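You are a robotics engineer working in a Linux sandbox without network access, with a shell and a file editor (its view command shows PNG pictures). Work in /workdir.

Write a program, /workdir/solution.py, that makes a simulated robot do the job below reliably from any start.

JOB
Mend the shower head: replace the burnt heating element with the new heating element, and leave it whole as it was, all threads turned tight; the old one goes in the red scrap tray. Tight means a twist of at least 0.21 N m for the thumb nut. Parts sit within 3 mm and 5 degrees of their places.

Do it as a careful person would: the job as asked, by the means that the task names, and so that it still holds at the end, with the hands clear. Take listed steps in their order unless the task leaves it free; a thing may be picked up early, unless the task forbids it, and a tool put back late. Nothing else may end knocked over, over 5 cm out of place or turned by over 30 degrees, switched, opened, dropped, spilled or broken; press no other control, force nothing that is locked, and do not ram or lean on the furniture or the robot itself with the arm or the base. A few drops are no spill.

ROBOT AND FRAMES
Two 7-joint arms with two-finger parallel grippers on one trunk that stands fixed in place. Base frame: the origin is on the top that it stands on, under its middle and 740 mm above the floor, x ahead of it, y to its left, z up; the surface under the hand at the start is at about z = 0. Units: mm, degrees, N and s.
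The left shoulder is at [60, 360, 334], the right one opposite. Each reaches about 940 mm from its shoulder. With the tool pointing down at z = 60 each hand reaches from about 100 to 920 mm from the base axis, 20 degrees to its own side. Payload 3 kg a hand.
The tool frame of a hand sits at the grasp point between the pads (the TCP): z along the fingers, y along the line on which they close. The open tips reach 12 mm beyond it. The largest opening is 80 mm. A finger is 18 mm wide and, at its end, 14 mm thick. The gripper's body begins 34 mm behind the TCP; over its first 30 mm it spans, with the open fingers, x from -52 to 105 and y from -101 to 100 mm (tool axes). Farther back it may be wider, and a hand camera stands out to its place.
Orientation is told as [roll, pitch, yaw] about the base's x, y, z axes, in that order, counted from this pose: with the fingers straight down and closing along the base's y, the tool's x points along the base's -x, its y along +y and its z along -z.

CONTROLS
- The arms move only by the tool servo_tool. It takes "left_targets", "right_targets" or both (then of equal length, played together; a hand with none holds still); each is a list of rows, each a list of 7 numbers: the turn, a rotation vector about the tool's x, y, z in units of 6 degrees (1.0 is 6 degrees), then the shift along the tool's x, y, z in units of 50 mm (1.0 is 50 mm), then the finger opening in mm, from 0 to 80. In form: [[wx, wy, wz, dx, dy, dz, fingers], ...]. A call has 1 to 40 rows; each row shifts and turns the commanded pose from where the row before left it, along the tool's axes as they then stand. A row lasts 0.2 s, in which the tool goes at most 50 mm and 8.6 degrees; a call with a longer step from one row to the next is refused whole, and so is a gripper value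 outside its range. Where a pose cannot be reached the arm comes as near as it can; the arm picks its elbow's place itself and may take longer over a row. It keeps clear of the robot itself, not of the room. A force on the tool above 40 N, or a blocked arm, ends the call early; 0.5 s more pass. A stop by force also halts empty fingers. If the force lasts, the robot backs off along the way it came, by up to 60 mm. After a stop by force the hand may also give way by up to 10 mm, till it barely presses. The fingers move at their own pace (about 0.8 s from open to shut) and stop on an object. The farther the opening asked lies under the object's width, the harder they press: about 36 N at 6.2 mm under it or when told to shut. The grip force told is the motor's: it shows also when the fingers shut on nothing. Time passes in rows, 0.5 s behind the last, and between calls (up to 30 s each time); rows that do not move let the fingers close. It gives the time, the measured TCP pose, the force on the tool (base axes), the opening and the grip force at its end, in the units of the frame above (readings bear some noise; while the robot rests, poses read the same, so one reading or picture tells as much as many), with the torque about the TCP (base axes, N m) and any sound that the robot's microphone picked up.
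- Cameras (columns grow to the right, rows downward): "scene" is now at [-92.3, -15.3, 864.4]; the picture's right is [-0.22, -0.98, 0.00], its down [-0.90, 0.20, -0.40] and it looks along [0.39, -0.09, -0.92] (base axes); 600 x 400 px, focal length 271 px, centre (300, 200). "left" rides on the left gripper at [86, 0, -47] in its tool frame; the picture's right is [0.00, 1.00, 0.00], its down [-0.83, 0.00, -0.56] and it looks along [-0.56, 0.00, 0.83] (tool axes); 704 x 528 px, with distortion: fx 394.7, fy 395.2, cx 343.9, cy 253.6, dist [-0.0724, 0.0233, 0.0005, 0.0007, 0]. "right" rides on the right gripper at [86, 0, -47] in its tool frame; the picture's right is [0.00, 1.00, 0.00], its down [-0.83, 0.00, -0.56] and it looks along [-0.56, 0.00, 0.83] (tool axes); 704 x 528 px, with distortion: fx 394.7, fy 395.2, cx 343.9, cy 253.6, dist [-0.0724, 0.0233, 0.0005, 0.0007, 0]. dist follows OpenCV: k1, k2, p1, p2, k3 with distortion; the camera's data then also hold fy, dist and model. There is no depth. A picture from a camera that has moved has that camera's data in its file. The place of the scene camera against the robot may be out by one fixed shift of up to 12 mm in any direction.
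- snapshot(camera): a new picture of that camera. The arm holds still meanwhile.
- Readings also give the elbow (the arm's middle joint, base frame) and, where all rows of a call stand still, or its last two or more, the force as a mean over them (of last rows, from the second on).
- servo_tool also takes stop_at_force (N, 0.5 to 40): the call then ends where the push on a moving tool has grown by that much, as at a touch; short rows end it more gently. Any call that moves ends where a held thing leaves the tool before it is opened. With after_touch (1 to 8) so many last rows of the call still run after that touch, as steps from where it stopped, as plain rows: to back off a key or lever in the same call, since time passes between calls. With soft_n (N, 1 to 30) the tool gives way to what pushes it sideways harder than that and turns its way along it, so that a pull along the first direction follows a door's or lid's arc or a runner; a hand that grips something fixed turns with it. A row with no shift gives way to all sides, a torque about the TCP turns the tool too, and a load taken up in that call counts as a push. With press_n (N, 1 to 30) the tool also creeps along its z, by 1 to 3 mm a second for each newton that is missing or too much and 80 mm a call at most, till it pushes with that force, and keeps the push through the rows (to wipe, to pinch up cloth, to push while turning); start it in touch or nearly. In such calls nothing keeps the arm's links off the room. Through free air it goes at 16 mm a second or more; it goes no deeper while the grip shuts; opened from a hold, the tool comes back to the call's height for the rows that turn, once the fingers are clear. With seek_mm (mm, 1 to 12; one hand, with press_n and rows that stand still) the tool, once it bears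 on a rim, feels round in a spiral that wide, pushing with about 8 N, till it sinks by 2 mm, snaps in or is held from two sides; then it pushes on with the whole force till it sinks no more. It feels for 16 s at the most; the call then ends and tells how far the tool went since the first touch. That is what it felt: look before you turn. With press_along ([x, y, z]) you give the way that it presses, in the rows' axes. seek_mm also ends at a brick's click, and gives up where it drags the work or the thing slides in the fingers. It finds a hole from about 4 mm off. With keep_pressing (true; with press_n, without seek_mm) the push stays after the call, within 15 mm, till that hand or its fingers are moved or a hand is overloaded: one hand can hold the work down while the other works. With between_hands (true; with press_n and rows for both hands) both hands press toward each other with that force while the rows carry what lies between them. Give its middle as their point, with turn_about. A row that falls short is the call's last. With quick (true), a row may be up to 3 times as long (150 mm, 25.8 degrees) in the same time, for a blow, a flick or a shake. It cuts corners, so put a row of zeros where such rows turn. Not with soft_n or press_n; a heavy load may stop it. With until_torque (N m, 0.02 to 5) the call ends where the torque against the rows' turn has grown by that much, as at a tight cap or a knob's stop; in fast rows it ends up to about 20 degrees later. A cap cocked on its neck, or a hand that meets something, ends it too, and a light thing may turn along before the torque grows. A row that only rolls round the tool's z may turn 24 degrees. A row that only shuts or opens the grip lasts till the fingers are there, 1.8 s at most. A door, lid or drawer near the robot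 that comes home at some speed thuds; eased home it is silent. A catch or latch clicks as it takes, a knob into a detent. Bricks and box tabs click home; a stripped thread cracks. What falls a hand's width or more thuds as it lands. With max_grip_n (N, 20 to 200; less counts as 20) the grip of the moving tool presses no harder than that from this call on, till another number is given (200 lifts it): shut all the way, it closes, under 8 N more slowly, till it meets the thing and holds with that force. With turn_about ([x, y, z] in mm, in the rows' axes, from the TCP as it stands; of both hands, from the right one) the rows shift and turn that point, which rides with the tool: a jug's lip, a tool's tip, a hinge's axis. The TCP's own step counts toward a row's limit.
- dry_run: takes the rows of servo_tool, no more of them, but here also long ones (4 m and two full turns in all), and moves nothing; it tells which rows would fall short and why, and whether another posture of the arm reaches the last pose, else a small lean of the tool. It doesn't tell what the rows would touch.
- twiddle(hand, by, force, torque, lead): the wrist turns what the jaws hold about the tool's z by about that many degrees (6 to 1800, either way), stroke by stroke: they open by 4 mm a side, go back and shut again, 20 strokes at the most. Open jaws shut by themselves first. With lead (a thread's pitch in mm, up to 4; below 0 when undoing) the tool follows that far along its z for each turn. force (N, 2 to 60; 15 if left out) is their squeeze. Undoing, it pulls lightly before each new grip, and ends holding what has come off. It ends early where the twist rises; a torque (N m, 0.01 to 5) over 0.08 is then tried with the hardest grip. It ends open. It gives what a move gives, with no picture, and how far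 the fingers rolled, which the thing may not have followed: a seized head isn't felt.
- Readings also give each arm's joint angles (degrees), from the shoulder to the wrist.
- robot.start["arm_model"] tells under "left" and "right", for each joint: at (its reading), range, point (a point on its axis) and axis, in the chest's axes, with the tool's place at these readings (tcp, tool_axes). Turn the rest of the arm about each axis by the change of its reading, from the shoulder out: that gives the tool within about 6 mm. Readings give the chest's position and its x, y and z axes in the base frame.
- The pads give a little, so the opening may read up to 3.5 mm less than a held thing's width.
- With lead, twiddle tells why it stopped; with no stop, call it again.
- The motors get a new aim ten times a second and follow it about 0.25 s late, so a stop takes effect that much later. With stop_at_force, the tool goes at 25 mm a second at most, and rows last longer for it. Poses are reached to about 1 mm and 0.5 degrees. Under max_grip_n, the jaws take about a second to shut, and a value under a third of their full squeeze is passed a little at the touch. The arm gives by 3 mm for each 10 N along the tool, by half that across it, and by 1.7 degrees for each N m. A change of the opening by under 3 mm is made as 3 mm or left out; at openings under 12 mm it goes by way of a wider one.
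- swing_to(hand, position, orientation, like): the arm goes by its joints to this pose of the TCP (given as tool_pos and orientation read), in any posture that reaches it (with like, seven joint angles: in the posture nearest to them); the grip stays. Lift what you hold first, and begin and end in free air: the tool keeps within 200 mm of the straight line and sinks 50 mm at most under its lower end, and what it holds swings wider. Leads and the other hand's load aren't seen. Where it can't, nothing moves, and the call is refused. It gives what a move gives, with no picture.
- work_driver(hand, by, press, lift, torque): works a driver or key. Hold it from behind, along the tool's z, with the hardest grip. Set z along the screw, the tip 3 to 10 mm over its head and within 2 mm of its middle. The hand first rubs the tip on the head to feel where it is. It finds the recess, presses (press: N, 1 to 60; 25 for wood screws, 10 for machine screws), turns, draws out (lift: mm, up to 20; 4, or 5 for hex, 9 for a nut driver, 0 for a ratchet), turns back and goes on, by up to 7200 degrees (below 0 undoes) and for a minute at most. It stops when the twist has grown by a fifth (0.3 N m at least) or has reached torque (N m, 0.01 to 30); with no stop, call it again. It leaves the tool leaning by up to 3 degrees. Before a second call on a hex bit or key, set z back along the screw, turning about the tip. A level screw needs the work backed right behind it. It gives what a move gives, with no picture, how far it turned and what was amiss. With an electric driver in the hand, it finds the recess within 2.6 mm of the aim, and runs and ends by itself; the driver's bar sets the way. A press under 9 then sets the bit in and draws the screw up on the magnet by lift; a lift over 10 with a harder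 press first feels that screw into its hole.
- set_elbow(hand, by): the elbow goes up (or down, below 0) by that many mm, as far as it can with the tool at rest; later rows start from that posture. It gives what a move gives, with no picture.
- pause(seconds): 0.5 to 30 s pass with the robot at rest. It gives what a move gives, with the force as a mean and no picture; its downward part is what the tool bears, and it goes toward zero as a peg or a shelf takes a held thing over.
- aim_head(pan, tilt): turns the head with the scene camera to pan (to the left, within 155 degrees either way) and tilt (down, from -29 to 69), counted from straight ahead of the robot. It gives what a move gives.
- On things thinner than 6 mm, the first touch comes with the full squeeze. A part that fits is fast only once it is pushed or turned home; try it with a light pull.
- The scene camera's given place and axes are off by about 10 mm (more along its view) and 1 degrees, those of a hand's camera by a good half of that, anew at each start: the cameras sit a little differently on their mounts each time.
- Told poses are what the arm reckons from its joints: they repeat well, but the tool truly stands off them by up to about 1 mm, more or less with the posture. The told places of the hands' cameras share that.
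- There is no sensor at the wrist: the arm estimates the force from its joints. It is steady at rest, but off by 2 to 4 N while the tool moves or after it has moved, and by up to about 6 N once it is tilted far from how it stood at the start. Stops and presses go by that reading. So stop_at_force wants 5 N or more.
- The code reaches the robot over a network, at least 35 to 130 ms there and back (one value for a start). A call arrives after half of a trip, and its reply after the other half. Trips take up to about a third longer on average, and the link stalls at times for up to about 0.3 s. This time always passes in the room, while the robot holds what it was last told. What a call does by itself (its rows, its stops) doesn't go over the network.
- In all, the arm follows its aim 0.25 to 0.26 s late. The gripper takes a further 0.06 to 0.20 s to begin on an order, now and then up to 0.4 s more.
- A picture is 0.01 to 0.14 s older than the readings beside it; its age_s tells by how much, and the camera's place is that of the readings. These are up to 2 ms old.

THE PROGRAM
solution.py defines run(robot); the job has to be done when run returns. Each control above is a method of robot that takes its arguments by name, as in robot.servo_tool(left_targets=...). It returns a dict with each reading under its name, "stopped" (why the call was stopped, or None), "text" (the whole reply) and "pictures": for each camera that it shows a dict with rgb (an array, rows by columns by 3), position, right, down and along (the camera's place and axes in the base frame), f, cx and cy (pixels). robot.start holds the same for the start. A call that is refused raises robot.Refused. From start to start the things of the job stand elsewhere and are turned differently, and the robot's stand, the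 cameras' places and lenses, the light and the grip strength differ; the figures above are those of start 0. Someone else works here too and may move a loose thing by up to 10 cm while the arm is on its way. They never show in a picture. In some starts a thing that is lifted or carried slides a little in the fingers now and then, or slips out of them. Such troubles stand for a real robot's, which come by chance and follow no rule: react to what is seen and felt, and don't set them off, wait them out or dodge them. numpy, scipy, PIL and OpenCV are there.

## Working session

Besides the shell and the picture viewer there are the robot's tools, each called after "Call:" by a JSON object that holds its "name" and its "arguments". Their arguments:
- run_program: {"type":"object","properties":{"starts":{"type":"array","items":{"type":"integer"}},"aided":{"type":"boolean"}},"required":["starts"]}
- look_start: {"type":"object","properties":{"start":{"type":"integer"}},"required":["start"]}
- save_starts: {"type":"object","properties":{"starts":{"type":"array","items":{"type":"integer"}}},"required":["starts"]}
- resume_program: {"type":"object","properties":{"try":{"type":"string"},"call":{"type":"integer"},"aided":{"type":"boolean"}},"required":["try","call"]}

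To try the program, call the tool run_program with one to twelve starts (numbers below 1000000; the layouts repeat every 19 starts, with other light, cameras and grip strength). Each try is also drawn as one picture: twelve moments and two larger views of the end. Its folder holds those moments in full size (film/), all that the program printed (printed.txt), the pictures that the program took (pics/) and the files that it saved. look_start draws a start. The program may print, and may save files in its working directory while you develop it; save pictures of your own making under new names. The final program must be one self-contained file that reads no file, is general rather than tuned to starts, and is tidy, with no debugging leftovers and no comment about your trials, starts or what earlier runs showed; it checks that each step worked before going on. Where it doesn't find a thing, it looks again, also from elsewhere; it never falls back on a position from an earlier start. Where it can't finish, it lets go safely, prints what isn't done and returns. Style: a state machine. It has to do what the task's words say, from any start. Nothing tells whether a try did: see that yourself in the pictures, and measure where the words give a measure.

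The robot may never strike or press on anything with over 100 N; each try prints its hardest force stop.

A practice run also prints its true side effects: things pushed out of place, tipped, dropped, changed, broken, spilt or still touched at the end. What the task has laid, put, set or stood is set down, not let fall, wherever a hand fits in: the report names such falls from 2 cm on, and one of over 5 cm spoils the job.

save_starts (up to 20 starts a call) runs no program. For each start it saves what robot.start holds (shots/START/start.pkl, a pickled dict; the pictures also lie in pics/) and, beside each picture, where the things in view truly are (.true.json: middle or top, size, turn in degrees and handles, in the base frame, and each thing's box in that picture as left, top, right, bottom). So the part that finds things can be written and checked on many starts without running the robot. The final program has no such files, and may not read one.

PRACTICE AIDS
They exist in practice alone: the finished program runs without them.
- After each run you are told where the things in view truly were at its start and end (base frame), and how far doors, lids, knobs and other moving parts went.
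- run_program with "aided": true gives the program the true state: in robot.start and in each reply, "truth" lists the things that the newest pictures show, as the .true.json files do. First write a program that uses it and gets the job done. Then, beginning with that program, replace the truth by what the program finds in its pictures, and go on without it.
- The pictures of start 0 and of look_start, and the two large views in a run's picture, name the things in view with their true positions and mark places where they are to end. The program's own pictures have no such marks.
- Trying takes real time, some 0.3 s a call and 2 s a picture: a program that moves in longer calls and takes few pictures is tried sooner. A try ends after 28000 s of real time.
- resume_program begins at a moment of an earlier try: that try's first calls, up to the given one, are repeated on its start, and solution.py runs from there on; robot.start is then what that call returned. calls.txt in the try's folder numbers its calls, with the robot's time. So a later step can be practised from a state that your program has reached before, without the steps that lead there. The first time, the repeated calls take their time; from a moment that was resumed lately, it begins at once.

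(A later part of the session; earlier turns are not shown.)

```bash
cd /workdir; cat src/c_room.py src/d_arm.py
```

```text
# --------------------------------------------------------------------------- room for the hand

def box_points(*spans):
    """Points on the faces of a box with these spans along x, y and z."""
    ticks = [np.linspace(low, high, math.ceil((high - low) / 15) + 1) for low, high in spans]
    points = np.stack(np.meshgrid(*ticks), -1).reshape(-1, 3)
    return points[np.any((points == np.min(spans, axis=1)) | (points == np.max(spans, axis=1)), axis=1)]


WRIST = np.array([0.0, 0.0, -207.0])   # where the last two joints meet, in the tool's frame
GRIPPER = np.vstack([box_points((-21, 21), (-101, 101), (-126, -34)),   # body
                     box_points((-31, 31), (-50, 50), (-126, -85)),     # its thicker middle
                     box_points((-52, -30), (-20, 20), (-85, -45)),     # box on its back
                     box_points((70, 105), (-22, 22), (-80, -38)),      # camera
                     *(55 * circle(12) - depth * UP for depth in (130, 160, 190, 220, 250, 275))])
WRIST_BULGE = np.vstack([65 * circle(12) - 25 * UP, 35 * circle(12) - 62 * UP])


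def hand_points(at, axes, opening, shoulder):
    """Points on the hand and wrist, for arrays of tool places and axes."""
    finger = np.vstack([box_points((-9, 9), (opening / 2, opening / 2 + 14), (-8, 12)),
                        box_points((-9, 9), (opening / 2 + 8, opening / 2 + 26), (-34, -20))])
    rigid = at[:, None] + np.vstack([GRIPPER, finger, finger * [1, -1, 1]]) @ axes.transpose(0, 2, 1)
    wrist, along = at + axes @ WRIST, axes[:, :, 2]
    forearm = (0.8 * shoulder + 0.2 * wrist) * [1, 1, 0] + 640 * UP - wrist
    bulge = wrist + 88 * unit(forearm - along * np.sum(forearm * along, axis=1, keepdims=True))
    return np.concatenate([rigid, bulge[:, None] + WRIST_BULGE], axis=1)


def widened(heights, beside, above):
    """A height map with a margin beside and above all that stands on the bench."""
    return cv2.dilate(heights + np.float32(above) * (heights > 0), disc(beside / Bench.CELL))


class Bench:
    """How high the fixed things stand on the bench, on a grid, and where its mat lies bare."""
    CELL = 4.0
    GRID = level_grid(np.array([320.0, 0, 0]), 480, 800, CELL)

    def __init__(self, view, head, loose, shoulders):
        """From a scene picture; `loose` lists (place, radius) of the things that will be tracked apart."""
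        bare = view.shows(['mat'], self.GRID) > 0.5
        for at, radius in loose:
            bare |= self.distance(at) < radius + 25
        bare = cv2.morphologyEx(bare.astype(np.uint8), cv2.MORPH_CLOSE, disc(1))
        _, patch, sizes, _ = cv2.connectedComponentsWithStats(cv2.morphologyEx(bare, cv2.MORPH_OPEN, disc(2)))
        bare = (patch > 0) & (sizes[patch, 4] > 1500)
        # The furniture begins where the mat ends; gaps between its legs and the head's outline do not count.
        ahead = self.GRID[..., 0]
        front = np.maximum(np.max(ahead * bare, axis=0), head[0] + 110).astype(np.float32)[None]
        front = cv2.morphologyEx(front, cv2.MORPH_OPEN, np.ones((1, 41), np.uint8))
        depth = ahead - cv2.morphologyEx(front, cv2.MORPH_CLOSE, np.ones((1, 15), np.uint8)) + 8
        # The shelves rise at once; the pale leaflet leans back.
        pale = np.sum(view.shows(['pale'], self.GRID) * (np.abs(depth - 40) < 20), axis=0, keepdims=True) > 4
        leaflet = cv2.erode(cv2.morphologyEx(pale.astype(np.uint8), cv2.MORPH_CLOSE, disc(2)), disc(15))
        rise = np.minimum(np.where(leaflet, 1.45 * depth, 120 + 1.1 * depth), 275)
        pipe = ~bare & (self.distance(head) < PIPE_REACH) & (ahead > head[0] + BOWL_RADIUS)
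        self.furniture = np.where(depth > 0, rise, PIPE_TOP * pipe).astype(np.float32)
        # The arms keep clear of the robot's mast and of each other's feet by themselves; it is only tight there.
        self.robot = np.float32(900) * (self.distance(np.zeros(3)) < 90)
        for shoulder in shoulders:
            self.robot[self.distance(shoulder) < 125] = 400
        free = bare & (self.furniture + self.robot == 0)
        self.elbow_room = self.CELL * cv2.distanceTransform(free.astype(np.uint8), cv2.DIST_L2, 5)
        self.open = (cv2.dilate(free.astype(np.uint8), disc(8)) > 0) & (self.furniture + self.robot == 0)

    def distance(self, point):
        return np.hypot(self.GRID[..., 0] - point[0], self.GRID[..., 1] - point[1])

    def read(self, values, points):
        cells = np.round((points[..., :2] - self.GRID[0, 0, :2]) / self.CELL).astype(int)
        return values[np.clip(cells[..., 0], 0, values.shape[0] - 1), np.clip(cells[..., 1], 0, values.shape[1] - 1)]

    def is_open(self, point):
        """Whether a loose part can be there."""
        return self.read(self.open, point)

    def skyline(self, posts, tray, level, margin):
        """The least height for the hand, with three growing margins, among what stands higher than `level`:
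        the furniture, the tray and posts given as (place, radius, top)."""
        heights = self.furniture
        for at, radius, top in posts:
            heights = np.maximum(heights, np.float32(top) * (self.distance(at) < radius + 1))
        if tray is not None:
            over = np.all(np.abs(tray.inverse()(self.GRID)[..., :2]) < np.array(TRAY_SIZE) / 2, axis=2)
            heights = np.maximum(heights, np.float32(TRAY_RIM) * over)
        heights = heights * (heights > level + 1)
        return widened(heights, margin, 0.7 * margin), widened(heights, 14, 7), widened(heights, 26, 12)

    def crowding(self, skyline, points):
        """For each set of hand points: 0 with room to spare, more in a narrow place, infinite where it touches."""
        touches, *tight = (np.any(points[..., 2] < self.read(heights, points) + 0.5, axis=-1)
                           for heights in (*skyline, self.robot))
        return np.where(touches, np.inf, np.sum(tight, axis=0))

    def headroom(self, skyline, points):
        """How far these points must be raised to pass over everything."""
        return np.max(self.read(skyline[-1], points) - points[..., 2])


# --------------------------------------------------------------------------- the arms

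FINGERS_DOWN = np.diag([-1.0, 1.0, -1.0])
TRAVEL = 225.0   # an empty hand crosses the bench at this height
REST_POSTURE = [0, -40, 0, 126, 0, 94, 0]   # joint angles with the elbow straight back
STROKE = 270.0   # degrees that the wrist rolls in one stroke on the nut


class Dropped(Exception):
    """The part has left the fingers."""


class Blocked(Exception):
    """A move could not be made."""


class OutOfReach(Blocked):
    """The arm came only near the pose."""


def tool_axes(angles):
    """The tool's axes for [roll, pitch, yaw], or for an array of them."""
    return Rotation.from_euler('xyz', angles, degrees=True).as_matrix() @ FINGERS_DOWN


def wrapped(angle):
    return (angle + 180) % 360 - 180


def at_height(pose, height):
    return Pose(np.append(pose.at[:2], height), pose.axes)


class Arm:
    """One arm with its gripper and its camera."""

    def __init__(self, robot, side):
        self.robot, self.side = robot, side
        model = robot.start['arm_model'][side]
        self.shoulder = np.array(robot.start['chest position']) + model['point'][1]
        self.reply = robot.start
        self.aim = self.pose          # the commanded pose, from which rows count
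        self.opening = 80.0
        self.holding = None           # the width of what is in the fingers
        self.snapped = False          # a snap has been heard since the fingers last shut
        self.mount = np.zeros(6)      # its camera's mounting error
        self.head = None              # the head's axis as this arm sees it
        self.resting = False

    def reads(self, name):
        return np.array(self.reply[f'{self.side}_{name}'], float)

    @property
    def pose(self):
        return Pose(self.reads('tool_pos'), tool_axes(self.reads('orientation')))

    @property
    def gap(self):
        return float(self.reads('finger_gap'))

    def look(self):
        return View(self.robot.snapshot(camera=self.side)['pictures'][self.side], self.mount)

    def bearing(self, at):
        """The yaw of the line from the shoulder to a point."""
        return np.degrees(np.arctan2(at[..., 1] - self.shoulder[1], at[..., 0] - self.shoulder[0]))

    def stance(self, at, tilt=0.0, swivel=0.0):
        """The tool at a point, tilted with the fingers back toward the shoulder, and swivelled from there."""
        return Pose(np.array(at, float), tool_axes([0, tilt, self.bearing(at) + swivel]))

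    def polar(self, pose):
        """A pose as distance and bearing from the shoulder, height, roll, tilt and swivel."""
        roll, tilt, yaw = Rotation.from_matrix(pose.axes @ FINGERS_DOWN).as_euler('xyz', degrees=True)
        bearing = self.bearing(pose.at)
        return np.array([math.dist(pose.at[:2], self.shoulder[:2]), bearing, pose.at[2], roll, tilt,
                         wrapped(yaw - bearing)])

    def between(self, start, end, shares):
        """Poses on the way between two; the way bends round the shoulder, which keeps it in reach."""
        first = self.polar(start)
        way = first + np.outer(shares, self.polar(end) - first)
        distance, bearing, height, roll, tilt, swivel = way.T
        places = np.column_stack([self.shoulder[0] + distance * np.cos(np.radians(bearing)),
                                  self.shoulder[1] + distance * np.sin(np.radians(bearing)), height])
        return [Pose(*pose) for pose in zip(places, tool_axes(np.column_stack([roll, tilt, bearing + swivel])))]

    def rows(self, poses, start=None):
        steps = [before.inverse() @ after for before, after in zip([start or self.aim, *poses], poses)]
        return [[*map(float, rotation_vector(step.axes) / 6), *map(float, step.at / 50), self.opening]
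                for step in steps]

    def route(self, stops, pace):
        """Poses through the stops, at most `pace` mm and 8 degrees apart, easing in and out of each."""
        poses = []
        for start, end in zip([self.aim, *stops], stops):
            fine = np.array(self.rows(self.between(start, end, np.linspace(0.1, 1, 10)), start))
            count = 10 * max(np.linalg.norm(fine[:, :3], axis=1).max() * 6 / 8,
                             np.linalg.norm(fine[:, 3:6], axis=1).max() * 50 / pace)
            weights = np.array([0.3, 0.7, *[1.0] * max(0, math.ceil(count - 2)), 0.7, 0.3] if count > 0.3 else [1.0])
            poses += self.between(start, end, np.cumsum(weights) / weights.sum())
        return poses

    def can_reach(self, *stops):
        poses = []
        for start, end in zip([self.aim, *stops], stops):
            _, bearing, _, _, _, swivel = np.abs(self.polar(end) - self.polar(start))
            count = 2 + int(max(bearing / 12, swivel / 40))
            poses += self.between(start, end, np.arange(1, count + 1) / count)
        try:
            return 'every row is in reach' in self.robot.dry_run(**{f'{self.side}_targets': self.rows(poses)})['text']
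        except self.robot.Refused:
            return False

    def send(self, rows, **options):
        """Play rows; True if they all ran. A stop that was not asked for is raised."""
        self.resting = False
        for first in range(0, len(rows), 40):
            batch = rows[first:first + 40]
            self.reply = self.robot.servo_tool(**{f'{self.side}_targets': batch}, **options)
            for row in np.array(batch, float):
                self.aim = self.aim @ Pose(50 * row[3:6], turn(6 * row[:3]))
            self.snapped |= any('heard' in line and 'snap' in line for line in self.reply['text'].splitlines())
            short = 'out of reach' in self.reply['text']
            if self.reply['stopped'] or short or 'press_n' in options:
                self.aim = self.pose
            if self.holding and self.gap < 0.75 * self.holding:
                self.holding = None
                raise Dropped()
            if self.reply['stopped'] and not options:
                raise Blocked(self.reply['stopped'])
            if short:
                raise OutOfReach('a pose is out of reach')
            if self.reply['stopped']:
                return False
        return True

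    def slide(self, *stops, pace):
        """Move without feeling for a touch."""
        self.send(self.rows(self.route(stops, pace)))

    def go(self, *stops, pace=45.0):
        """Move to a pose in free air."""
        self.slide(*stops, pace=pace)
        # Rows count from the aim, so keep it true: a small drift is mostly friction, a large one is the aim's error.
        drift = self.aim.inverse() @ self.pose
        share = 1 - 0.7 / max(1.0, np.linalg.norm(drift.at))
        self.aim = self.aim @ Pose(share * drift.at, turn(0.3 * rotation_vector(drift.axes)))

    def feel(self, goal, force=6.0, step=2.0):
        """Move in short steps till something is touched; returns how far short of the goal that was."""
        start, way = self.aim, goal.at - self.aim.at
        count = math.ceil(np.linalg.norm(way) / step + 1e-6)
        self.send(self.rows(self.between(start, goal, np.arange(1, count + 1) / count)), stop_at_force=force)
        if "on the row's line" in self.reply['text']:   # a touch leaves the aim on its way, as far as the tool got
            self.aim, = self.between(start, goal, [(self.pose.at - start.at) @ way / (way @ way)])
        return math.dist(self.aim.at, goal.at)

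    def seek(self, width):
        """Press down and feel round for the hole."""
        self.send([[0, 0, 0, 0, 0, 0, self.opening]] * 3, press_n=8, seek_mm=width,
                  press_along=[float(x) for x in -UP @ self.aim.axes])

    def roll(self, angle, sink=0.0, step=24.0, **options):
        """Roll about the tool's z while sinking along it; True if nothing ended the roll early."""
        count = math.ceil(abs(angle) / step)
        return self.send([[0, 0, angle / count / 6, 0, 0, sink / count / 50, self.opening]] * count, **options)

    def grip(self, width, force=200):
        """Shut the fingers on something of that width."""
        self.opening, self.snapped = 0.0, False
        self.send(self.rows([self.aim]), max_grip_n=force)
        if not -6 < self.gap - width < 2.5:
            raise Blocked(f'the fingers shut to {self.gap:.0f} mm')
        self.holding = self.gap

    def open(self, opening):
        self.holding, self.opening = None, float(opening)
        self.send(self.rows([self.aim]))

    def rest(self):
        """Up in front of its own shoulder, clear of the bench and of the other arm."""
        if self.resting:
            return
        aside = self.stance(self.shoulder * LEVEL + [320, 0, 540])
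        with suppress(OutOfReach):
            if self.aim.at[2] < TRAVEL - 10:
                self.go(at_height(self.aim, TRAVEL))
        self.opening = 80.0
        with suppress(OutOfReach):
            for stops in ([aside], [at_height(self.aim, 400), aside], [at_height(self.aim, 300)]):
                if self.can_reach(*stops):
                    self.go(*stops)
                    break
        self.reply = self.robot.swing_to(hand=self.side, position=aside.at.tolist(), orientation=[0, 0, 0],
                                         like=REST_POSTURE)
        self.aim, self.resting = aside, True
```

```bash
cd /workdir; cat src/e_plan.py
```

```text
# --------------------------------------------------------------------------- what is where, and how to move it

TILTS = (0.0, 18.0, 32.0, SLANT, -15.0, -25.0)   # the hand's tilts on the bench, in the order of preference
RIGHTING = ((-25.0, 50.0), (50.0, -25.0))        # from one to the other turns a part far enough to tip on to its next face
MARGINS = (6.0, 0.0)                             # mm beside the hand; the second is the last resort


class Place(Enum):
    BENCH = auto()
    TRAY = auto()
    ROD = auto()
    ON_SPRAY_HEAD = auto()


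@dataclass
class Grip:
    """How the hand holds a part: its tilts at the grasp and at the release, and whether it closes on the part's ends."""
    part: Part
    first: float
    last: float
    endwise: bool = False

    @property
    def width(self):
        return self.part.height if self.endwise else self.part.width

    @property
    def opening(self):
        return self.width + 17

    def point(self, pose):
        """Where the fingers take the part: high enough for their tips to clear what it rests on."""
        part = self.part
        point = pose(part.hold * UP) if stands(pose) else pose(part.middle) + (part.radius - 8 if self.endwise else 5) * UP
        tips = 12 * math.cos(math.radians(self.first)) + 9 * abs(math.sin(math.radians(self.first)))
        return point + max(0, part.bottom(pose) + tips + 1.5 - point[2]) * UP

    def yaws(self, pose):
        """The yaws for taking a leaning part, such that the change of tilt raises its top; None where any will do."""
        if not 45 < pose.lean < 170:
            return None
        heading = math.degrees(math.atan2(pose.axes[1, 2], pose.axes[0, 2])) + 90 * self.endwise
        if self.part.reversible or self.first == self.last:
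            return [heading, heading + 180]
        return [heading + 180 * (self.last > self.first)]


@dataclass
class Move:
    """One part's way from where it is to a goal. `grasp` and `release` are the tool's poses."""
    grip: Grip
    goal: Place
    arm: Arm
    grasp: Pose
    release: Pose
    in_hand: Pose   # the part's pose in the tool's frame
    cost: float

    @property
    def part(self):
        return self.grip.part

    @property
    def put(self):
        """The part's pose when it is let go."""
        return self.release @ self.in_hand


def stands(pose):
    return pose.lean < 45


def settled(part, pose, level):
    """The resting pose on that level into which the part tips from this pose."""
    top = pose.axes[:, 2] * (-1 if part.reversible and pose.lean > 90 else 1)
    lean = min(part.leans, key=lambda lean: abs(lean - math.degrees(math.acos(np.clip(top[2], -1, 1)))))
    return part.resting(pose(part.middle) * LEVEL + level * UP, lean, math.degrees(math.atan2(top[1], top[0])))


def alike(tool, other, apart):
    """Whether two tool poses put both ends of the gripper's body within that many mm of each other."""
    ends = [[0, -100, -80], [0, 100, -80]]
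    return np.linalg.norm(tool(ends) - other(ends), axis=1).max() < apart


def distinct(stances, apart, most):
    """The first few of these (cost, tool pose) that are not alike."""
    chosen = []
    for cost, tool in stances:
        if not any(alike(tool, other, apart) for _, other in chosen):
            chosen.append((cost, tool))
        if len(chosen) == most:
            break
    return chosen


class World:
    """The things of the job, as last seen."""

    def __init__(self, arms, bench, head, tray):
        self.arms, self.bench, self.head, self.tray = arms, bench, head, tray
        self.mended = (ELEMENT, CORE, FILTER, SPRAY, NUT, CAP)   # what belongs on the rod, from the bottom up
        self.stack = (BURNT, *self.mended[1:])                   # what is seated on it
        self.loose = {}                                          # the poses of the other parts
        self.trail = {}                                          # where each part was last seen or held
        self.nut_top = UP                                        # no picture shows which way up the nut is
        self.margin = MARGINS[0]

    def note(self, seen):
        """Take in the sighting of a loose part."""
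        if seen.part is CHAMBER and CORE in self.mended:
            self.mended = (ELEMENT, CHAMBER, RING, *self.mended[2:])
        overturned = seen.part is NUT and seen.pose.axes[:, 2] @ self.nut_top < -0.3
        self.loose[seen.part] = NUT.overturned(seen.pose) if overturned else seen.pose
        self.trail[seen.part] = seen.pose(seen.part.middle)

    def forget(self, part):
        self.stack = tuple(other for other in self.stack if other is not part)
        self.loose.pop(part, None)

    def missing(self):
        return [part for part in (BURNT, *self.mended) if part not in self.stack and part not in self.loose]

    def pose_of(self, part):
        return upright(*self.head[:2], part.seat) if part in self.stack else self.loose[part]

    def place_of(self, at):
        if math.dist(at[:2], self.head[:2]) < 12:
            return Place.ROD
        if math.dist(at[:2], self.head[:2]) < SPRAY.radius and at[2] > SPRAY.seat:
            return Place.ON_SPRAY_HEAD
        inside = np.all(np.abs(self.tray.inverse()(at)[:2]) < np.array(TRAY_SIZE) / 2)
        return Place.TRAY if inside else Place.BENCH

    def find(self, view, part, head, around, reach):
        """Sightings of the part near a point: on the bench, in the tray, on the spray head or on the rod."""
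        levels = [(around * LEVEL, reach)]
        if math.dist(around[:2], head[:2]) < reach:
            yield from sightings_on_rod(view, part, head)
            levels += [(head + (SPRAY.seat + NOZZLE_LEVEL) * UP, SPRAY.radius)] * (SPRAY in self.stack)
        others = [(pose(other.middle), other.radius) for other, pose in self.loose.items() if other is not part]
        for middle, radius in levels:
            spots = [spot - part.middle for spot in colour_spots(view, part, middle + part.middle, radius)]
            for spot in [spot for spot in spots if self.can_lie_at(spot, others)][:3]:
                yield from sightings_at(view, part, spot + TRAY_FLOOR * UP * (self.place_of(spot) is Place.TRAY))

    def can_lie_at(self, spot, others):
        if self.place_of(spot) is Place.ON_SPRAY_HEAD:
            return math.dist(spot[:2], self.head[:2]) > NUT.radius + 5
        taken = any(math.dist(spot[:2], at[:2]) < radius for at, radius in [*others, (self.head, BOWL_RADIUS)])
        return self.bench.is_open(spot) and not taken

    def next_to_fit(self):
        return next((part for part in self.mended if part not in self.stack), None)

    def tasks(self):
        """(part, goal) for what can be done next, the most pressing first. None is left when the job is done."""
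        def home(part):
            return Place.TRAY if part is BURNT else Place.BENCH

        places = {part: self.place_of(pose(part.middle)) for part, pose in self.loose.items()}
        on_head = [(part, home(part)) for part in places if places[part] in (Place.ROD, Place.ON_SPRAY_HEAD)]
        if on_head:
            return on_head
        tasks = [(part, home(part)) for part, pose in self.loose.items()
                 if places[part] is not home(part) or not (stands(pose) or part is BURNT)]
        if BURNT in self.stack:
            return [*tasks, (self.stack[-1], home(self.stack[-1]))]
        part = self.next_to_fit()
        if part is None:
            return tasks
        if part not in dict(tasks):
            tasks.append((part, Place.ROD))
        near = sorted(self.loose, key=lambda other: math.dist(self.loose[other].at, self.loose[part].at))
        return tasks + [(other, Place.BENCH) for other in near[1:] if other is not BURNT
                        and math.dist(self.loose[other].at, self.loose[part].at) < other.radius + 130]

    def posts(self, but):
        """The loose parts as (place, radius, top)."""
        return [(pose(part.middle), np.linalg.norm((pose(part.corners) - pose(part.middle)) * LEVEL, axis=1).max(),
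                 pose(part.corners)[:, 2].max()) for part, pose in self.loose.items() if part is not but]

    def skyline(self, part, place=Place.BENCH):
        """What the hand must keep clear of while it has this part at that place."""
        posts = self.posts(but=part)
        if place is not Place.ROD:
            posts += [(self.head, BOWL_RADIUS, BOWL_RIM), (self.head, 8, ROD_TOP)]
            posts += [(self.head, radius, other.seat + height) for other in self.stack if other is not part
                      for radius, height in other.profile[2:]]
        level = SPRAY.seat + NOZZLE_LEVEL if place is Place.ON_SPRAY_HEAD else 0
        return self.bench.skyline(posts, None if place is Place.TRAY else self.tray, level, self.margin)

    def stances(self, arm, grip, skyline, points, tilt, yaws=None):
        """(cost, tool pose) for the tool at any of these points and yaws, the cheapest first."""
        if yaws is None:
            swivels = np.tile(np.arange(-135.0, 136, 15 if len(points) > 1 else 5), (len(points), 1))
        else:
            swivels = wrapped(np.array(yaws) - arm.bearing(points)[:, None])
        at, swivels = np.repeat(points, swivels.shape[1], axis=0), swivels.ravel()
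        axes = tool_axes(np.column_stack([0 * swivels, tilt + 0 * swivels, arm.bearing(at) + swivels]))
        stretch = np.linalg.norm((at + axes @ WRIST - arm.shoulder) * LEVEL, axis=1)
        cost = 0.6 * np.abs(swivels) + 3 * np.maximum(np.abs(stretch - 540) - 150, 0)
        cost += np.linalg.norm((at - self.head) * LEVEL, axis=1)
        cost += 4 * np.maximum(220 - np.linalg.norm(at * LEVEL, axis=1), 0)   # the mast hinders the arms
        within = (stretch > 230) & (stretch < 760) & (np.linalg.norm((at - arm.shoulder) * LEVEL, axis=1) > 170)
        order = [index for index in np.argsort(cost) if within[index] and abs(swivels[index]) < 150]
        stances = []
        for first in range(0, len(order), 200):
            some = order[first:first + 200]
            crowding = self.bench.crowding(skyline, hand_points(at[some], axes[some], grip.opening, arm.shoulder))
            stances += [(cost[i] + 150 * c, Pose(at[i], axes[i])) for i, c in zip(some, crowding) if c < np.inf]
            if np.sum(crowding == 0) > 60:
                break
        return sorted(stances, key=lambda stance: stance[0])

    def grasps(self, arm, grip, skyline, pose):
        """Stances for taking the part at that pose."""
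        return self.stances(arm, grip, skyline, grip.point(pose)[None], grip.first, grip.yaws(pose))

    def claim(self, part, feet, place=Place.BENCH):
        """Points that the part and the hand will take up at the best of these feet."""
        skyline, grip = self.skyline(part, place), Grip(part, part.tilt, part.tilt)
        ways = [(cost, arm, tool) for arm in self.arms
                for cost, tool in self.stances(arm, grip, skyline, feet + part.hold * UP, part.tilt)[:1]]
        if not ways:
            return np.empty((0, 3))
        _, arm, tool = min(ways, key=lambda way: way[0])
        hand = hand_points(tool.at[None], tool.axes[None], grip.opening, arm.shoulder)[0]
        return np.vstack([hand, tool.at * LEVEL, tool.at * LEVEL + (part.radius + 10) * circle(12)])

    def free_places(self, part, claimed):
        """Bare places on the mat where the part stands clear of all that is there now and of the claimed points."""
        feet = level_grid(BENCH_MIDDLE, 200, 720, 20).reshape(-1, 3)
        feet = feet[self.bench.read(self.bench.elbow_room, feet) > part.radius + 22]
        others = [(self.head, 95), (self.tray.at, 60), *(post[:2] for post in self.posts(but=None)),
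                  *((point, -10) for point in claimed[claimed[:, 2] < part.height + 15])]
        for at, radius in others:
            feet = feet[np.linalg.norm((feet - at) * LEVEL, axis=1) > radius + part.radius + 45]
        return feet

    def parking_places(self, part):
        """Free places for the part: first those that leave room for the parts that are to be moved after it,
        which are harder to place, and then all."""
        later, claimed = copy(self), [np.empty((0, 3))]
        if BURNT in self.stack:
            later.stack = ()
        waiting = later.next_to_fit()
        if waiting in self.loose and waiting is not part:
            claimed.append(later.claim(waiting, self.loose[waiting].at[None]))
        for other in self.stack if BURNT in self.stack else ():
            if other is BURNT and part is not BURNT:
                claimed.append(later.claim(BURNT, self.tray(TRAY_FLOOR * UP)[None], Place.TRAY))
            elif other is not part:
                claimed.append(later.claim(other, later.free_places(other, np.vstack(claimed))))
            later.stack += (other,)
        return [self.free_places(part, np.vstack(claimed[:count])) for count in (len(claimed), 2, 1)]

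    def feet_at(self, part, goal):
        if goal is Place.BENCH:
            return self.parking_places(part)
        return [(self.head + part.seat * UP if goal is Place.ROD else self.tray(TRAY_FLOOR * UP))[None]]

    def releases(self, arm, grip, skyline, feet, in_hand):
        """Stances that bring the held part to rest on any of these feet."""
        held = Pose(np.zeros(3), tool_axes([0, grip.last, 0])) @ in_hand
        return self.stances(arm, grip, skyline, feet + max(-grip.part.bottom(held), 13) * UP, grip.last)

    def grips(self, part, pose, goal):
        """The grips that bring the part from that pose to its goal, or nearer to standing."""
        if not stands(pose) and goal is not Place.TRAY:
            return [Grip(part, *tilts) for tilts in RIGHTING]
        at_rod = Place.ROD in (self.place_of(pose(part.middle)), goal)
        return [Grip(part, tilt, tilt) for tilt in ([part.tilt] if at_rod else TILTS)]

    def ways(self, part, pose, goal, grips, most):
        """Moves of the part from that pose to a goal with any of these grips, the best first."""
        here, there = self.skyline(part, self.place_of(pose(part.middle))), self.skyline(part, goal)
        for feet in self.feet_at(part, goal):
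            for grip in grips:
                moves = []
                for arm in self.arms:
                    grasps = distinct(self.grasps(arm, grip, here, pose), 20, 25)
                    if grasps:
                        releases = self.releases(arm, grip, there, feet, grasps[0][1].inverse() @ pose)
                        moves += [Move(grip, goal, arm, grasp, release, grasp.inverse() @ pose, first + second)
                                  for second, release in distinct(releases, 45, most) for first, grasp in grasps]
                yield from sorted(moves, key=lambda move: move.cost)

    def moves(self, part, goal):
        """Ways to bring the part to its goal; then ways to a place from which the hand can get on with it."""
        pose = self.pose_of(part)
        if stands(pose):
            pose = upright(*(pose(part.hold * UP) - part.hold * UP))
        elif part.width < 1.9 * part.radius:
            return   # overturned, it is too wide for the fingers
        onward = self.grips(part, pose, goal)
        yield from self.ways(part, pose, goal, onward, 5)
        if self.place_of(pose.at) is not Place.ROD:
            skyline = self.skyline(part)
            grips = [Grip(part, tilt, tilt, endwise) for endwise in {False, abs(pose.lean - 90) < 20} for tilt in TILTS]
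            for move in self.ways(part, pose, Place.BENCH, grips, 20):
                easy = 100 + math.dist(move.put.at[:2], self.head[:2])
                if any(cost < easy for arm in self.arms for grip in onward
                       for cost, _ in self.grasps(arm, grip, skyline, move.put)[:1]):
                    yield move

    def escapes(self, move):
        """Ways to put down the part that is held on this move."""
        skyline = self.skyline(move.part)
        for feet in self.parking_places(move.part):
            for _, release in distinct(self.releases(move.arm, move.grip, skyline, feet, move.in_hand), 45, 10):
                yield replace(move, goal=Place.BENCH, release=release)

    def vantages(self, skyline, spot):
        """(arm, stops) that bring a hand's camera high over a spot or near it, the nearest first."""
        places = level_grid(spot * LEVEL + (TRAVEL + 25) * UP, 120, 120, 120).reshape(-1, 3)
        stances = [(math.dist(at[:2], spot[:2]) + abs(math.dist(at[:2], arm.shoulder[:2]) - 450) / 3, arm, at)
                   for arm in self.arms for at in places if math.dist(at[:2], arm.shoulder[:2]) > 250 and at[0] > 100]
        for _, arm, at in sorted(stances, key=lambda stance: stance[0]):
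            yield arm, self.crossing(arm, skyline, arm.aim, arm.stance(at, 30))

    def crossing(self, arm, skyline, start, end, load=np.empty((0, 3))):
        """The poses between which the hand crosses from above `start` to above `end`, with points that it carries."""
        height = min(start.at[2], end.at[2]) + 30 if len(load) else TRAVEL
        way = arm.between(at_height(start, height), at_height(end, height), np.linspace(0, 1, 30))
        at, axes = np.array([pose.at for pose in way]), np.array([pose.axes for pose in way])
        points = [hand_points(at, axes, 65, arm.shoulder), at[:, None] + load @ axes.transpose(0, 2, 1)]
        height += max(0, self.bench.headroom(skyline, np.concatenate(points, axis=1)))
        return [at_height(start, max(height, start.at[2])), at_height(end, max(height, end.at[2]))]

    def carrying(self, move, skyline, start):
        """The crossing of a move, from `start` on."""
        load = move.in_hand(np.vstack([move.part.corners, np.zeros(3)]))
        return self.crossing(move.arm, skyline, start, move.release, load)
```

```bash
cd /workdir; cat src/f_job.py
```

```text
# --------------------------------------------------------------------------- the job

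HOVER = 75.0          # the hand looks at a part from this far above its grasp
NUT_GRIP = 28.0       # N; the jaws slip round the nut before they can harm its thread
NUT_TWIST = 0.33      # N m, with a margin over TIGHT for the error of the reading
PATIENCE = 20         # moves and searches for one part, or setbacks in all, before the job is given up


class State(Enum):
    SURVEY = auto()
    CALIBRATE = auto()
    MAP = auto()
    LOOK_ROUND = auto()
    SEARCH = auto()
    CHOOSE = auto()
    APPROACH = auto()
    GRASP = auto()
    UNSCREW = auto()
    CARRY = auto()
    SET_DOWN = auto()
    FIT = auto()
    SCREW = auto()
    PRESS = auto()
    LET_GO = auto()
    BACK_OFF = auto()
    FINISH = auto()
    GIVE_UP = auto()
    END = auto()


class Job:
    """The state machine. Each state is a method that returns the next state."""

    def __init__(self, robot):
        self.robot = robot
        self.arms = [Arm(robot, 'left'), Arm(robot, 'right')]
        self.scene_mount = np.zeros(6)
        self.rough_head = None
        self.world = None
        self.move = None            # the move under way
        self.barred = []            # (arm, tool pose) at which an arm has been blocked
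        self.efforts = Counter()    # moves and searches for each part
        self.troubles = []

    def run(self):
        state = State.SURVEY
        while state is not State.END:
            try:
                state = getattr(self, state.name.lower())()
            except Dropped:
                self.world.trail[self.move.part] = self.move.arm.pose.at
                state = self.setback('it slipped out of the fingers', State.BACK_OFF)
            except (Blocked, self.robot.Refused) as error:
                if self.move:
                    arm = self.move.arm
                    self.barred.append((arm, self.move.release if arm.holding else self.move.grasp))
                state = self.setback(error, State.BACK_OFF)

    def setback(self, what, then):
        self.troubles.append(f'{self.move.part.name}: {what}' if self.move else str(what))
        print(self.troubles[-1])
        return then if len(self.troubles) <= PATIENCE else State.GIVE_UP

    def rest(self):
        for arm in self.arms:
            arm.rest()

    def overview(self):
        """A picture of the whole bench, with the arms out of the way."""
        self.rest()
        return View(self.robot.snapshot(camera='scene')['pictures']['scene'], self.scene_mount)

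    def survey(self):
        """Find the shower head."""
        self.scene_mount = np.zeros(6)
        self.robot.aim_head(pan=(0, 20, -20)[len(self.troubles) % 3], tilt=65)
        self.rough_head = find_head(self.overview())
        if self.rough_head is None:
            return self.setback('the shower head is not to be seen', State.SURVEY)
        return State.CALIBRATE

    def calibrate(self):
        """Let each hand's camera measure the spray head from several sides."""
        for arm in self.arms:
            self.rest()
            arm.mount, arm.head, sightings = np.zeros(6), None, []
            guess = upright(*self.rough_head[:2], SPRAY.seat)
            for tilt, swivel in ((0, -125), (SLANT, -35), (SLANT, 35), (0, 125), (0, 60), (SLANT, 0), (0, -60)):
                stance = arm.stance(guess.at * LEVEL + (TRAVEL + 10) * UP, tilt, swivel)
                if len(sightings) < 4 and arm.can_reach(stance):
                    arm.go(stance)
                    view = arm.look()
                    found = find_nozzles(view, guess, 15 if sightings else 39)
                    if found:
                        sightings.append((view, *found))
                        guess = upright(*found[0].at[:2], SPRAY.seat)
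            if len(sightings) >= 2:
                arm.mount, arm.head = calibrate(sightings)
        if all(arm.head is None for arm in self.arms):
            return self.setback('the hands cannot make out the spray head', State.SURVEY)
        return State.MAP

    def map(self):
        """Find the tray, the new element and the free room on the bench."""
        arms = [arm for arm in self.arms if arm.head is not None]
        head = np.mean([arm.head for arm in arms], axis=0)
        view = self.overview()
        self.scene_mount[3:] = (head - self.rough_head) @ view.told.axes
        view.remount(self.scene_mount)
        tray = find_tray(view, BENCH_MIDDLE, 600)
        if tray is None:
            return self.setback('the scrap tray is not to be seen', State.SURVEY)
        element = find_standing(view, ELEMENT, 600)
        loose = [(tray.at, 70)] + ([(element.pose.at, ELEMENT.radius)] if element else [])
        self.world = World(arms, Bench(view, head, loose, [arm.shoulder for arm in self.arms]), head, tray)
        if element:
            self.world.note(element)
        return State.CHOOSE

    def look_round(self):
        """See whether the tray and the loose parts are still where they were."""
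        self.move = None
        view, world = self.overview(), self.world
        world.tray = find_tray(view, BENCH_MIDDLE, 600) or world.tray
        for part, pose in list(world.loose.items()):
            if is_bare(view, pose(part.middle), part.radius + 8):
                print(f'The {part.name} has been moved.')
                world.forget(part)
        return State.CHOOSE

    def search(self):
        """Look for a missing part with a hand's camera: where it last was, where the scene camera shows its
        colour, at the head, and then all over the bench."""
        world, part = self.world, self.world.missing()[0]
        self.efforts[part] += 1
        hints = [spot for spot in colour_spots(self.overview(), part, BENCH_MIDDLE + part.middle, 650)
                 if world.can_lie_at(spot, [post[:2] for post in world.posts(but=part)])]
        skyline = world.skyline(part)
        sweep = level_grid(BENCH_MIDDLE, 120, 480, 240).reshape(-1, 3)
        for spot in [world.trail.get(part, world.head), *hints[:2], world.head, *sweep]:
            for arm, stops in world.vantages(skyline, spot):
                for other in self.arms:
                    if other is not arm:
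                        other.rest()
                if arm.can_reach(*stops):
                    arm.go(*stops)
                    view = arm.look()
                    seen = best_of(seen for form in ((CORE, CHAMBER) if part is CORE else (part,))
                                   for seen in world.find(view, form, arm.head, spot, 220))
                    if seen:
                        world.note(seen)
                        return State.CHOOSE
                    break
        return self.setback(f'the {part.name} is not to be found', State.GIVE_UP)

    def choose(self):
        """Pick the next part, and an arm and a way for it."""
        self.move = None
        self.rest()
        world = self.world
        if max(self.efforts.values(), default=0) > PATIENCE:
            return self.setback(f'the {self.efforts.most_common(1)[0][0].name} does not go to its place', State.GIVE_UP)
        if world.missing():
            return State.SEARCH
        tasks = world.tasks()
        if not tasks:
            return State.FINISH
        for world.margin, (part, goal) in product(MARGINS, tasks):
            self.move = self.first_in_reach(part, world.moves(part, goal))
            if self.move:
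                self.efforts[part] += 1
                return State.APPROACH
        then = State.LOOK_ROUND if self.barred else State.GIVE_UP
        self.barred = []
        return self.setback(f'no hand can get at the {tasks[0][0].name}', then)

    def first_in_reach(self, part, moves):
        """The first of these moves that the arm can make from where it is, or None."""
        world, barred = self.world, list(self.barred)
        skyline = world.skyline(part)
        for move in moves:
            arm = move.arm
            ends = [move.release] if arm.holding else [move.grasp, move.release]
            if any(other is arm and alike(end, tool, 15) for other, tool in barred for end in ends):
                continue
            there = [] if arm.holding else [*world.crossing(arm, skyline, arm.aim, move.grasp), move.grasp]
            onward = [*world.carrying(move, skyline, [arm.aim, *there][-1]), move.release]
            if arm.can_reach(*there, *onward, at_height(move.release, TRAVEL)):
                return move
            barred.append((arm, move.grasp if there and not arm.can_reach(*there) else move.release))
        return None

    def see(self, arm, part, expected):
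        """A sighting of the part at or near the pose expected, or None."""
        view = arm.look()
        there = sighting(view, part, expected, 9, (3, 3, 0, 0, 0, 10))
        return best_of([there, *self.world.find(view, part, arm.head, expected.at, 110)])

    def approach(self):
        """Go above the part and see where exactly it is."""
        move, world = self.move, self.world
        arm, part = move.arm, move.part
        arm.opening = move.grip.opening
        expected = world.pose_of(part)
        if part in world.stack:
            move.grasp = move.grasp.shifted(arm.head - world.head)
        hover = move.grasp.shifted(HOVER * UP)
        arm.go(*world.crossing(arm, world.skyline(part), arm.aim, hover), hover)
        if part in world.stack:
            return State.GRASP
        seen = self.see(arm, part, expected)
        if seen is None:
            world.forget(part)
            return self.setback('it is not where it was', State.LOOK_ROUND)
        world.note(seen)
        pose = world.loose[part]
        if part.reversible and pose.axes[:, 2] @ expected.axes[:, 2] < 0:
            pose = part.overturned(pose)
        swing = np.degrees(np.cross(expected.axes[:, 2], pose.axes[:, 2])) * UP
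        grasp = Pose(move.grip.point(pose), turn(swing) @ move.grasp.axes)
        if not alike(grasp, move.grasp, 8 if stands(pose) else 15) or pose.axes[:, 2] @ expected.axes[:, 2] < 0.97:
            return State.CHOOSE
        move.grasp = grasp
        return State.GRASP

    def grasp(self):
        arm, part, grasp = self.move.arm, self.move.part, self.move.grasp
        self.world.forget(part)
        if arm.feel(grasp.shifted(10 * UP), force=10, step=4) > 3 or arm.feel(grasp, force=10) > 3:
            raise Blocked('the fingers met something on the way down')
        arm.grip(self.move.grip.width)
        on_thread = part is NUT and self.world.place_of(grasp.at) is Place.ROD
        return State.UNSCREW if on_thread else State.CARRY

    def regrip_nut(self, arm, swivel, force):
        """Open, roll the wrist back to that swivel and take the nut again."""
        arm.open(NUT.width + 12)
        arm.roll(arm.polar(arm.aim)[5] - swivel)
        height = np.clip(arm.aim.at[2], NUT.seat + NUT.hold, THREAD_START + NUT.hold)
        arm.go(arm.stance(arm.head * LEVEL + height * UP, 0, swivel))
        arm.grip(NUT.width, force)
        arm.head = arm.head + 0.3 * (arm.pose.at - arm.head) * LEVEL   # the nut draws the jaws to the true axis

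    def unscrew(self):
        """Undo the nut stroke by stroke, till a light pull lifts it."""
        arm = self.move.arm
        for _ in range(16):
            self.regrip_nut(arm, -STROKE / 2, 200)
            arm.roll(-STROKE, sink=-THREAD_PITCH * STROKE / 360)
            if arm.aim.at[2] - NUT.hold > THREAD_START - 1:
                held = arm.aim
                if arm.feel(held.shifted(6 * UP), force=9) < 1:
                    return State.CARRY
                arm.slide(held, pace=4)
        raise Blocked('it does not come off its thread')

    def carry(self):
        """Lift the part clear and bring it over its goal."""
        move, arm = self.move, self.move.arm
        if move.goal is Place.ROD:
            move.release = move.release.shifted(arm.head - self.world.head)
        arm.slide(arm.aim.shifted(12 * UP), pace=4)
        on_rod = self.world.place_of(arm.aim.at) is Place.ROD
        start = Pose(arm.aim.at, move.grasp.axes) if move.part is NUT and on_rod else arm.aim
        above, over = self.world.carrying(move, self.world.skyline(move.part), start)
        arm.go(Pose(above.at, arm.aim.axes), above, pace=25)
        arm.go(over, pace=35)
        return State.FIT if move.goal is Place.ROD else State.SET_DOWN

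    def set_down(self):
        """Lower the part till it touches."""
        arm, release = self.move.arm, self.move.release
        if arm.feel(release.shifted(15 * UP), force=8, step=4) > 3:
            raise Blocked('something is in the way')
        arm.feel(release.shifted(-12 * UP))
        return State.LET_GO

    def fit(self):
        """Thread the part on the rod and bring it down to its seat."""
        arm, part = self.move.arm, self.move.part
        seat = THREAD_START if part is NUT else part.seat
        home = self.move.release.shifted((seat - part.seat) * UP)
        clear = home.at[2] + ROD_TOP + 8 - seat
        arm.go(at_height(home, clear), pace=10)
        slack = 6.0
        for width in (4, 4, 4, 4, 7, 7):
            short = arm.feel(home.shifted(-8 * UP)) - 8
            if part is NUT and short < -4.5:   # only upside down does it slide over the thread
                self.move.in_hand = NUT.overturned(self.move.in_hand)
                break
            if short < slack:
                return {NUT: State.SCREW, CAP: State.PRESS}.get(part, State.LET_GO)
            stuck = arm.pose.at[2]
            arm.seek(width)
            if arm.pose.at[2] < stuck - 3:
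                home, lift = home.shifted(0.7 * (arm.pose.at - home.at) * LEVEL), 2
            else:   # it is caught and needs a new run, or it has slid down in the fingers and is seated
                slack, lift = min(14, (ROD_TOP - seat) / 2), 20
            arm.slide(at_height(home, min(arm.pose.at[2] + lift, clear)), pace=4)
        arm.go(at_height(home, clear + 4), pace=10)
        raise Blocked('it does not take its place on the rod')

    def screw(self):
        """Run the nut down its thread, and tighten it."""
        arm = self.move.arm
        for _ in range(16):
            self.regrip_nut(arm, STROKE / 2, NUT_GRIP)
            ran_on = arm.roll(STROKE, sink=THREAD_PITCH * STROKE / 360, until_torque=0.35)
            if (not ran_on or arm.aim.at[2] < NUT.seat + NUT.hold) and self.tighten(arm):
                return State.LET_GO
        raise Blocked('it does not come tight')

    def tighten(self, arm):
        """Turn the nut in small steps; True once it has been felt to resist with NUT_TWIST."""
        arm.open(NUT.width + 12)
        arm.roll(arm.polar(arm.aim)[5] - 60)
        arm.roll(15, step=5)
        idle = arm.reads('ft_torque')[2]     # the wrist's own drag in this direction
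        arm.grip(NUT.width, NUT_GRIP)
        for _ in range(20):
            arm.roll(3)
            if arm.reads('ft_torque')[2] - idle > NUT_TWIST:
                return True
        return False

    def press(self):
        """Press the cap, harder each time, till it snaps on."""
        arm = self.move.arm
        touch = arm.pose
        for force in (16, 24, 33):
            if not arm.snapped:
                arm.slide(touch.shifted(UP), pace=3)
                arm.feel(touch.shifted(-14 * UP), force=force, step=0.7)
        if not arm.snapped:
            raise Blocked('it does not snap on')
        return State.LET_GO

    def let_go(self):
        """Open, rise, and see that the part is where it was put."""
        move, world = self.move, self.world
        arm, part = move.arm, move.part
        arm.open(move.grip.opening)
        arm.go(arm.aim.shifted(HOVER * UP), pace=20)
        world.trail[part] = move.put.at
        level = {Place.ROD: part.seat, Place.TRAY: TRAY_FLOOR}.get(move.goal, 0)
        expected = settled(part, move.put, level)
        if part is NUT:
            world.nut_top = expected.axes[:, 2]
        seen = self.see(arm, part, expected)
        if seen is None:
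            return self.setback('it is not where it was put', State.LOOK_ROUND)
        if move.goal is Place.ROD and math.dist(seen.pose.at, move.put.at) < 4 and seen.pose.lean < 5:
            world.stack += (part,)
        else:
            world.note(seen)
        return State.LOOK_ROUND

    def back_off(self):
        """After a mishap: take what the hand holds to a free place, or else let go where it is."""
        if self.world is None:
            return State.SURVEY
        move = self.move
        if move and move.arm.holding:
            arm = move.arm
            threaded = self.world.place_of(arm.pose.at) is Place.ROD and (arm.pose @ move.in_hand).at[2] < ROD_TOP
            escape = None if threaded else self.first_in_reach(move.part, self.world.escapes(move))
            if escape:
                self.move = escape
                return State.CARRY
        self.release()
        return State.LOOK_ROUND

    def release(self):
        """Lower what a hand holds till it rests on something, and open."""
        if self.move:
            arm = self.move.arm
            if arm.holding:
                arm.feel(at_height(arm.aim, 10))
            arm.open(self.move.grip.opening)

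    def finish(self):
        print('The shower head is mended, and the burnt element lies in the scrap tray.')
        return State.END

    def give_up(self):
        for step in (self.release, self.rest):
            try:
                step()
            except (Dropped, Blocked, self.robot.Refused) as error:
                print(f'While letting go: {error}')
        print(f'Given up: {self.troubles[-1]}.')
        if self.world is None or BURNT in self.world.stack:
            print('Not done: the burnt element is still in the shower head.')
        if self.world:
            print('Not in the head:', ', '.join(part.name for part in self.world.mended if part not in self.world.stack))
        return State.END


def run(robot):
    Job(robot).run()
```

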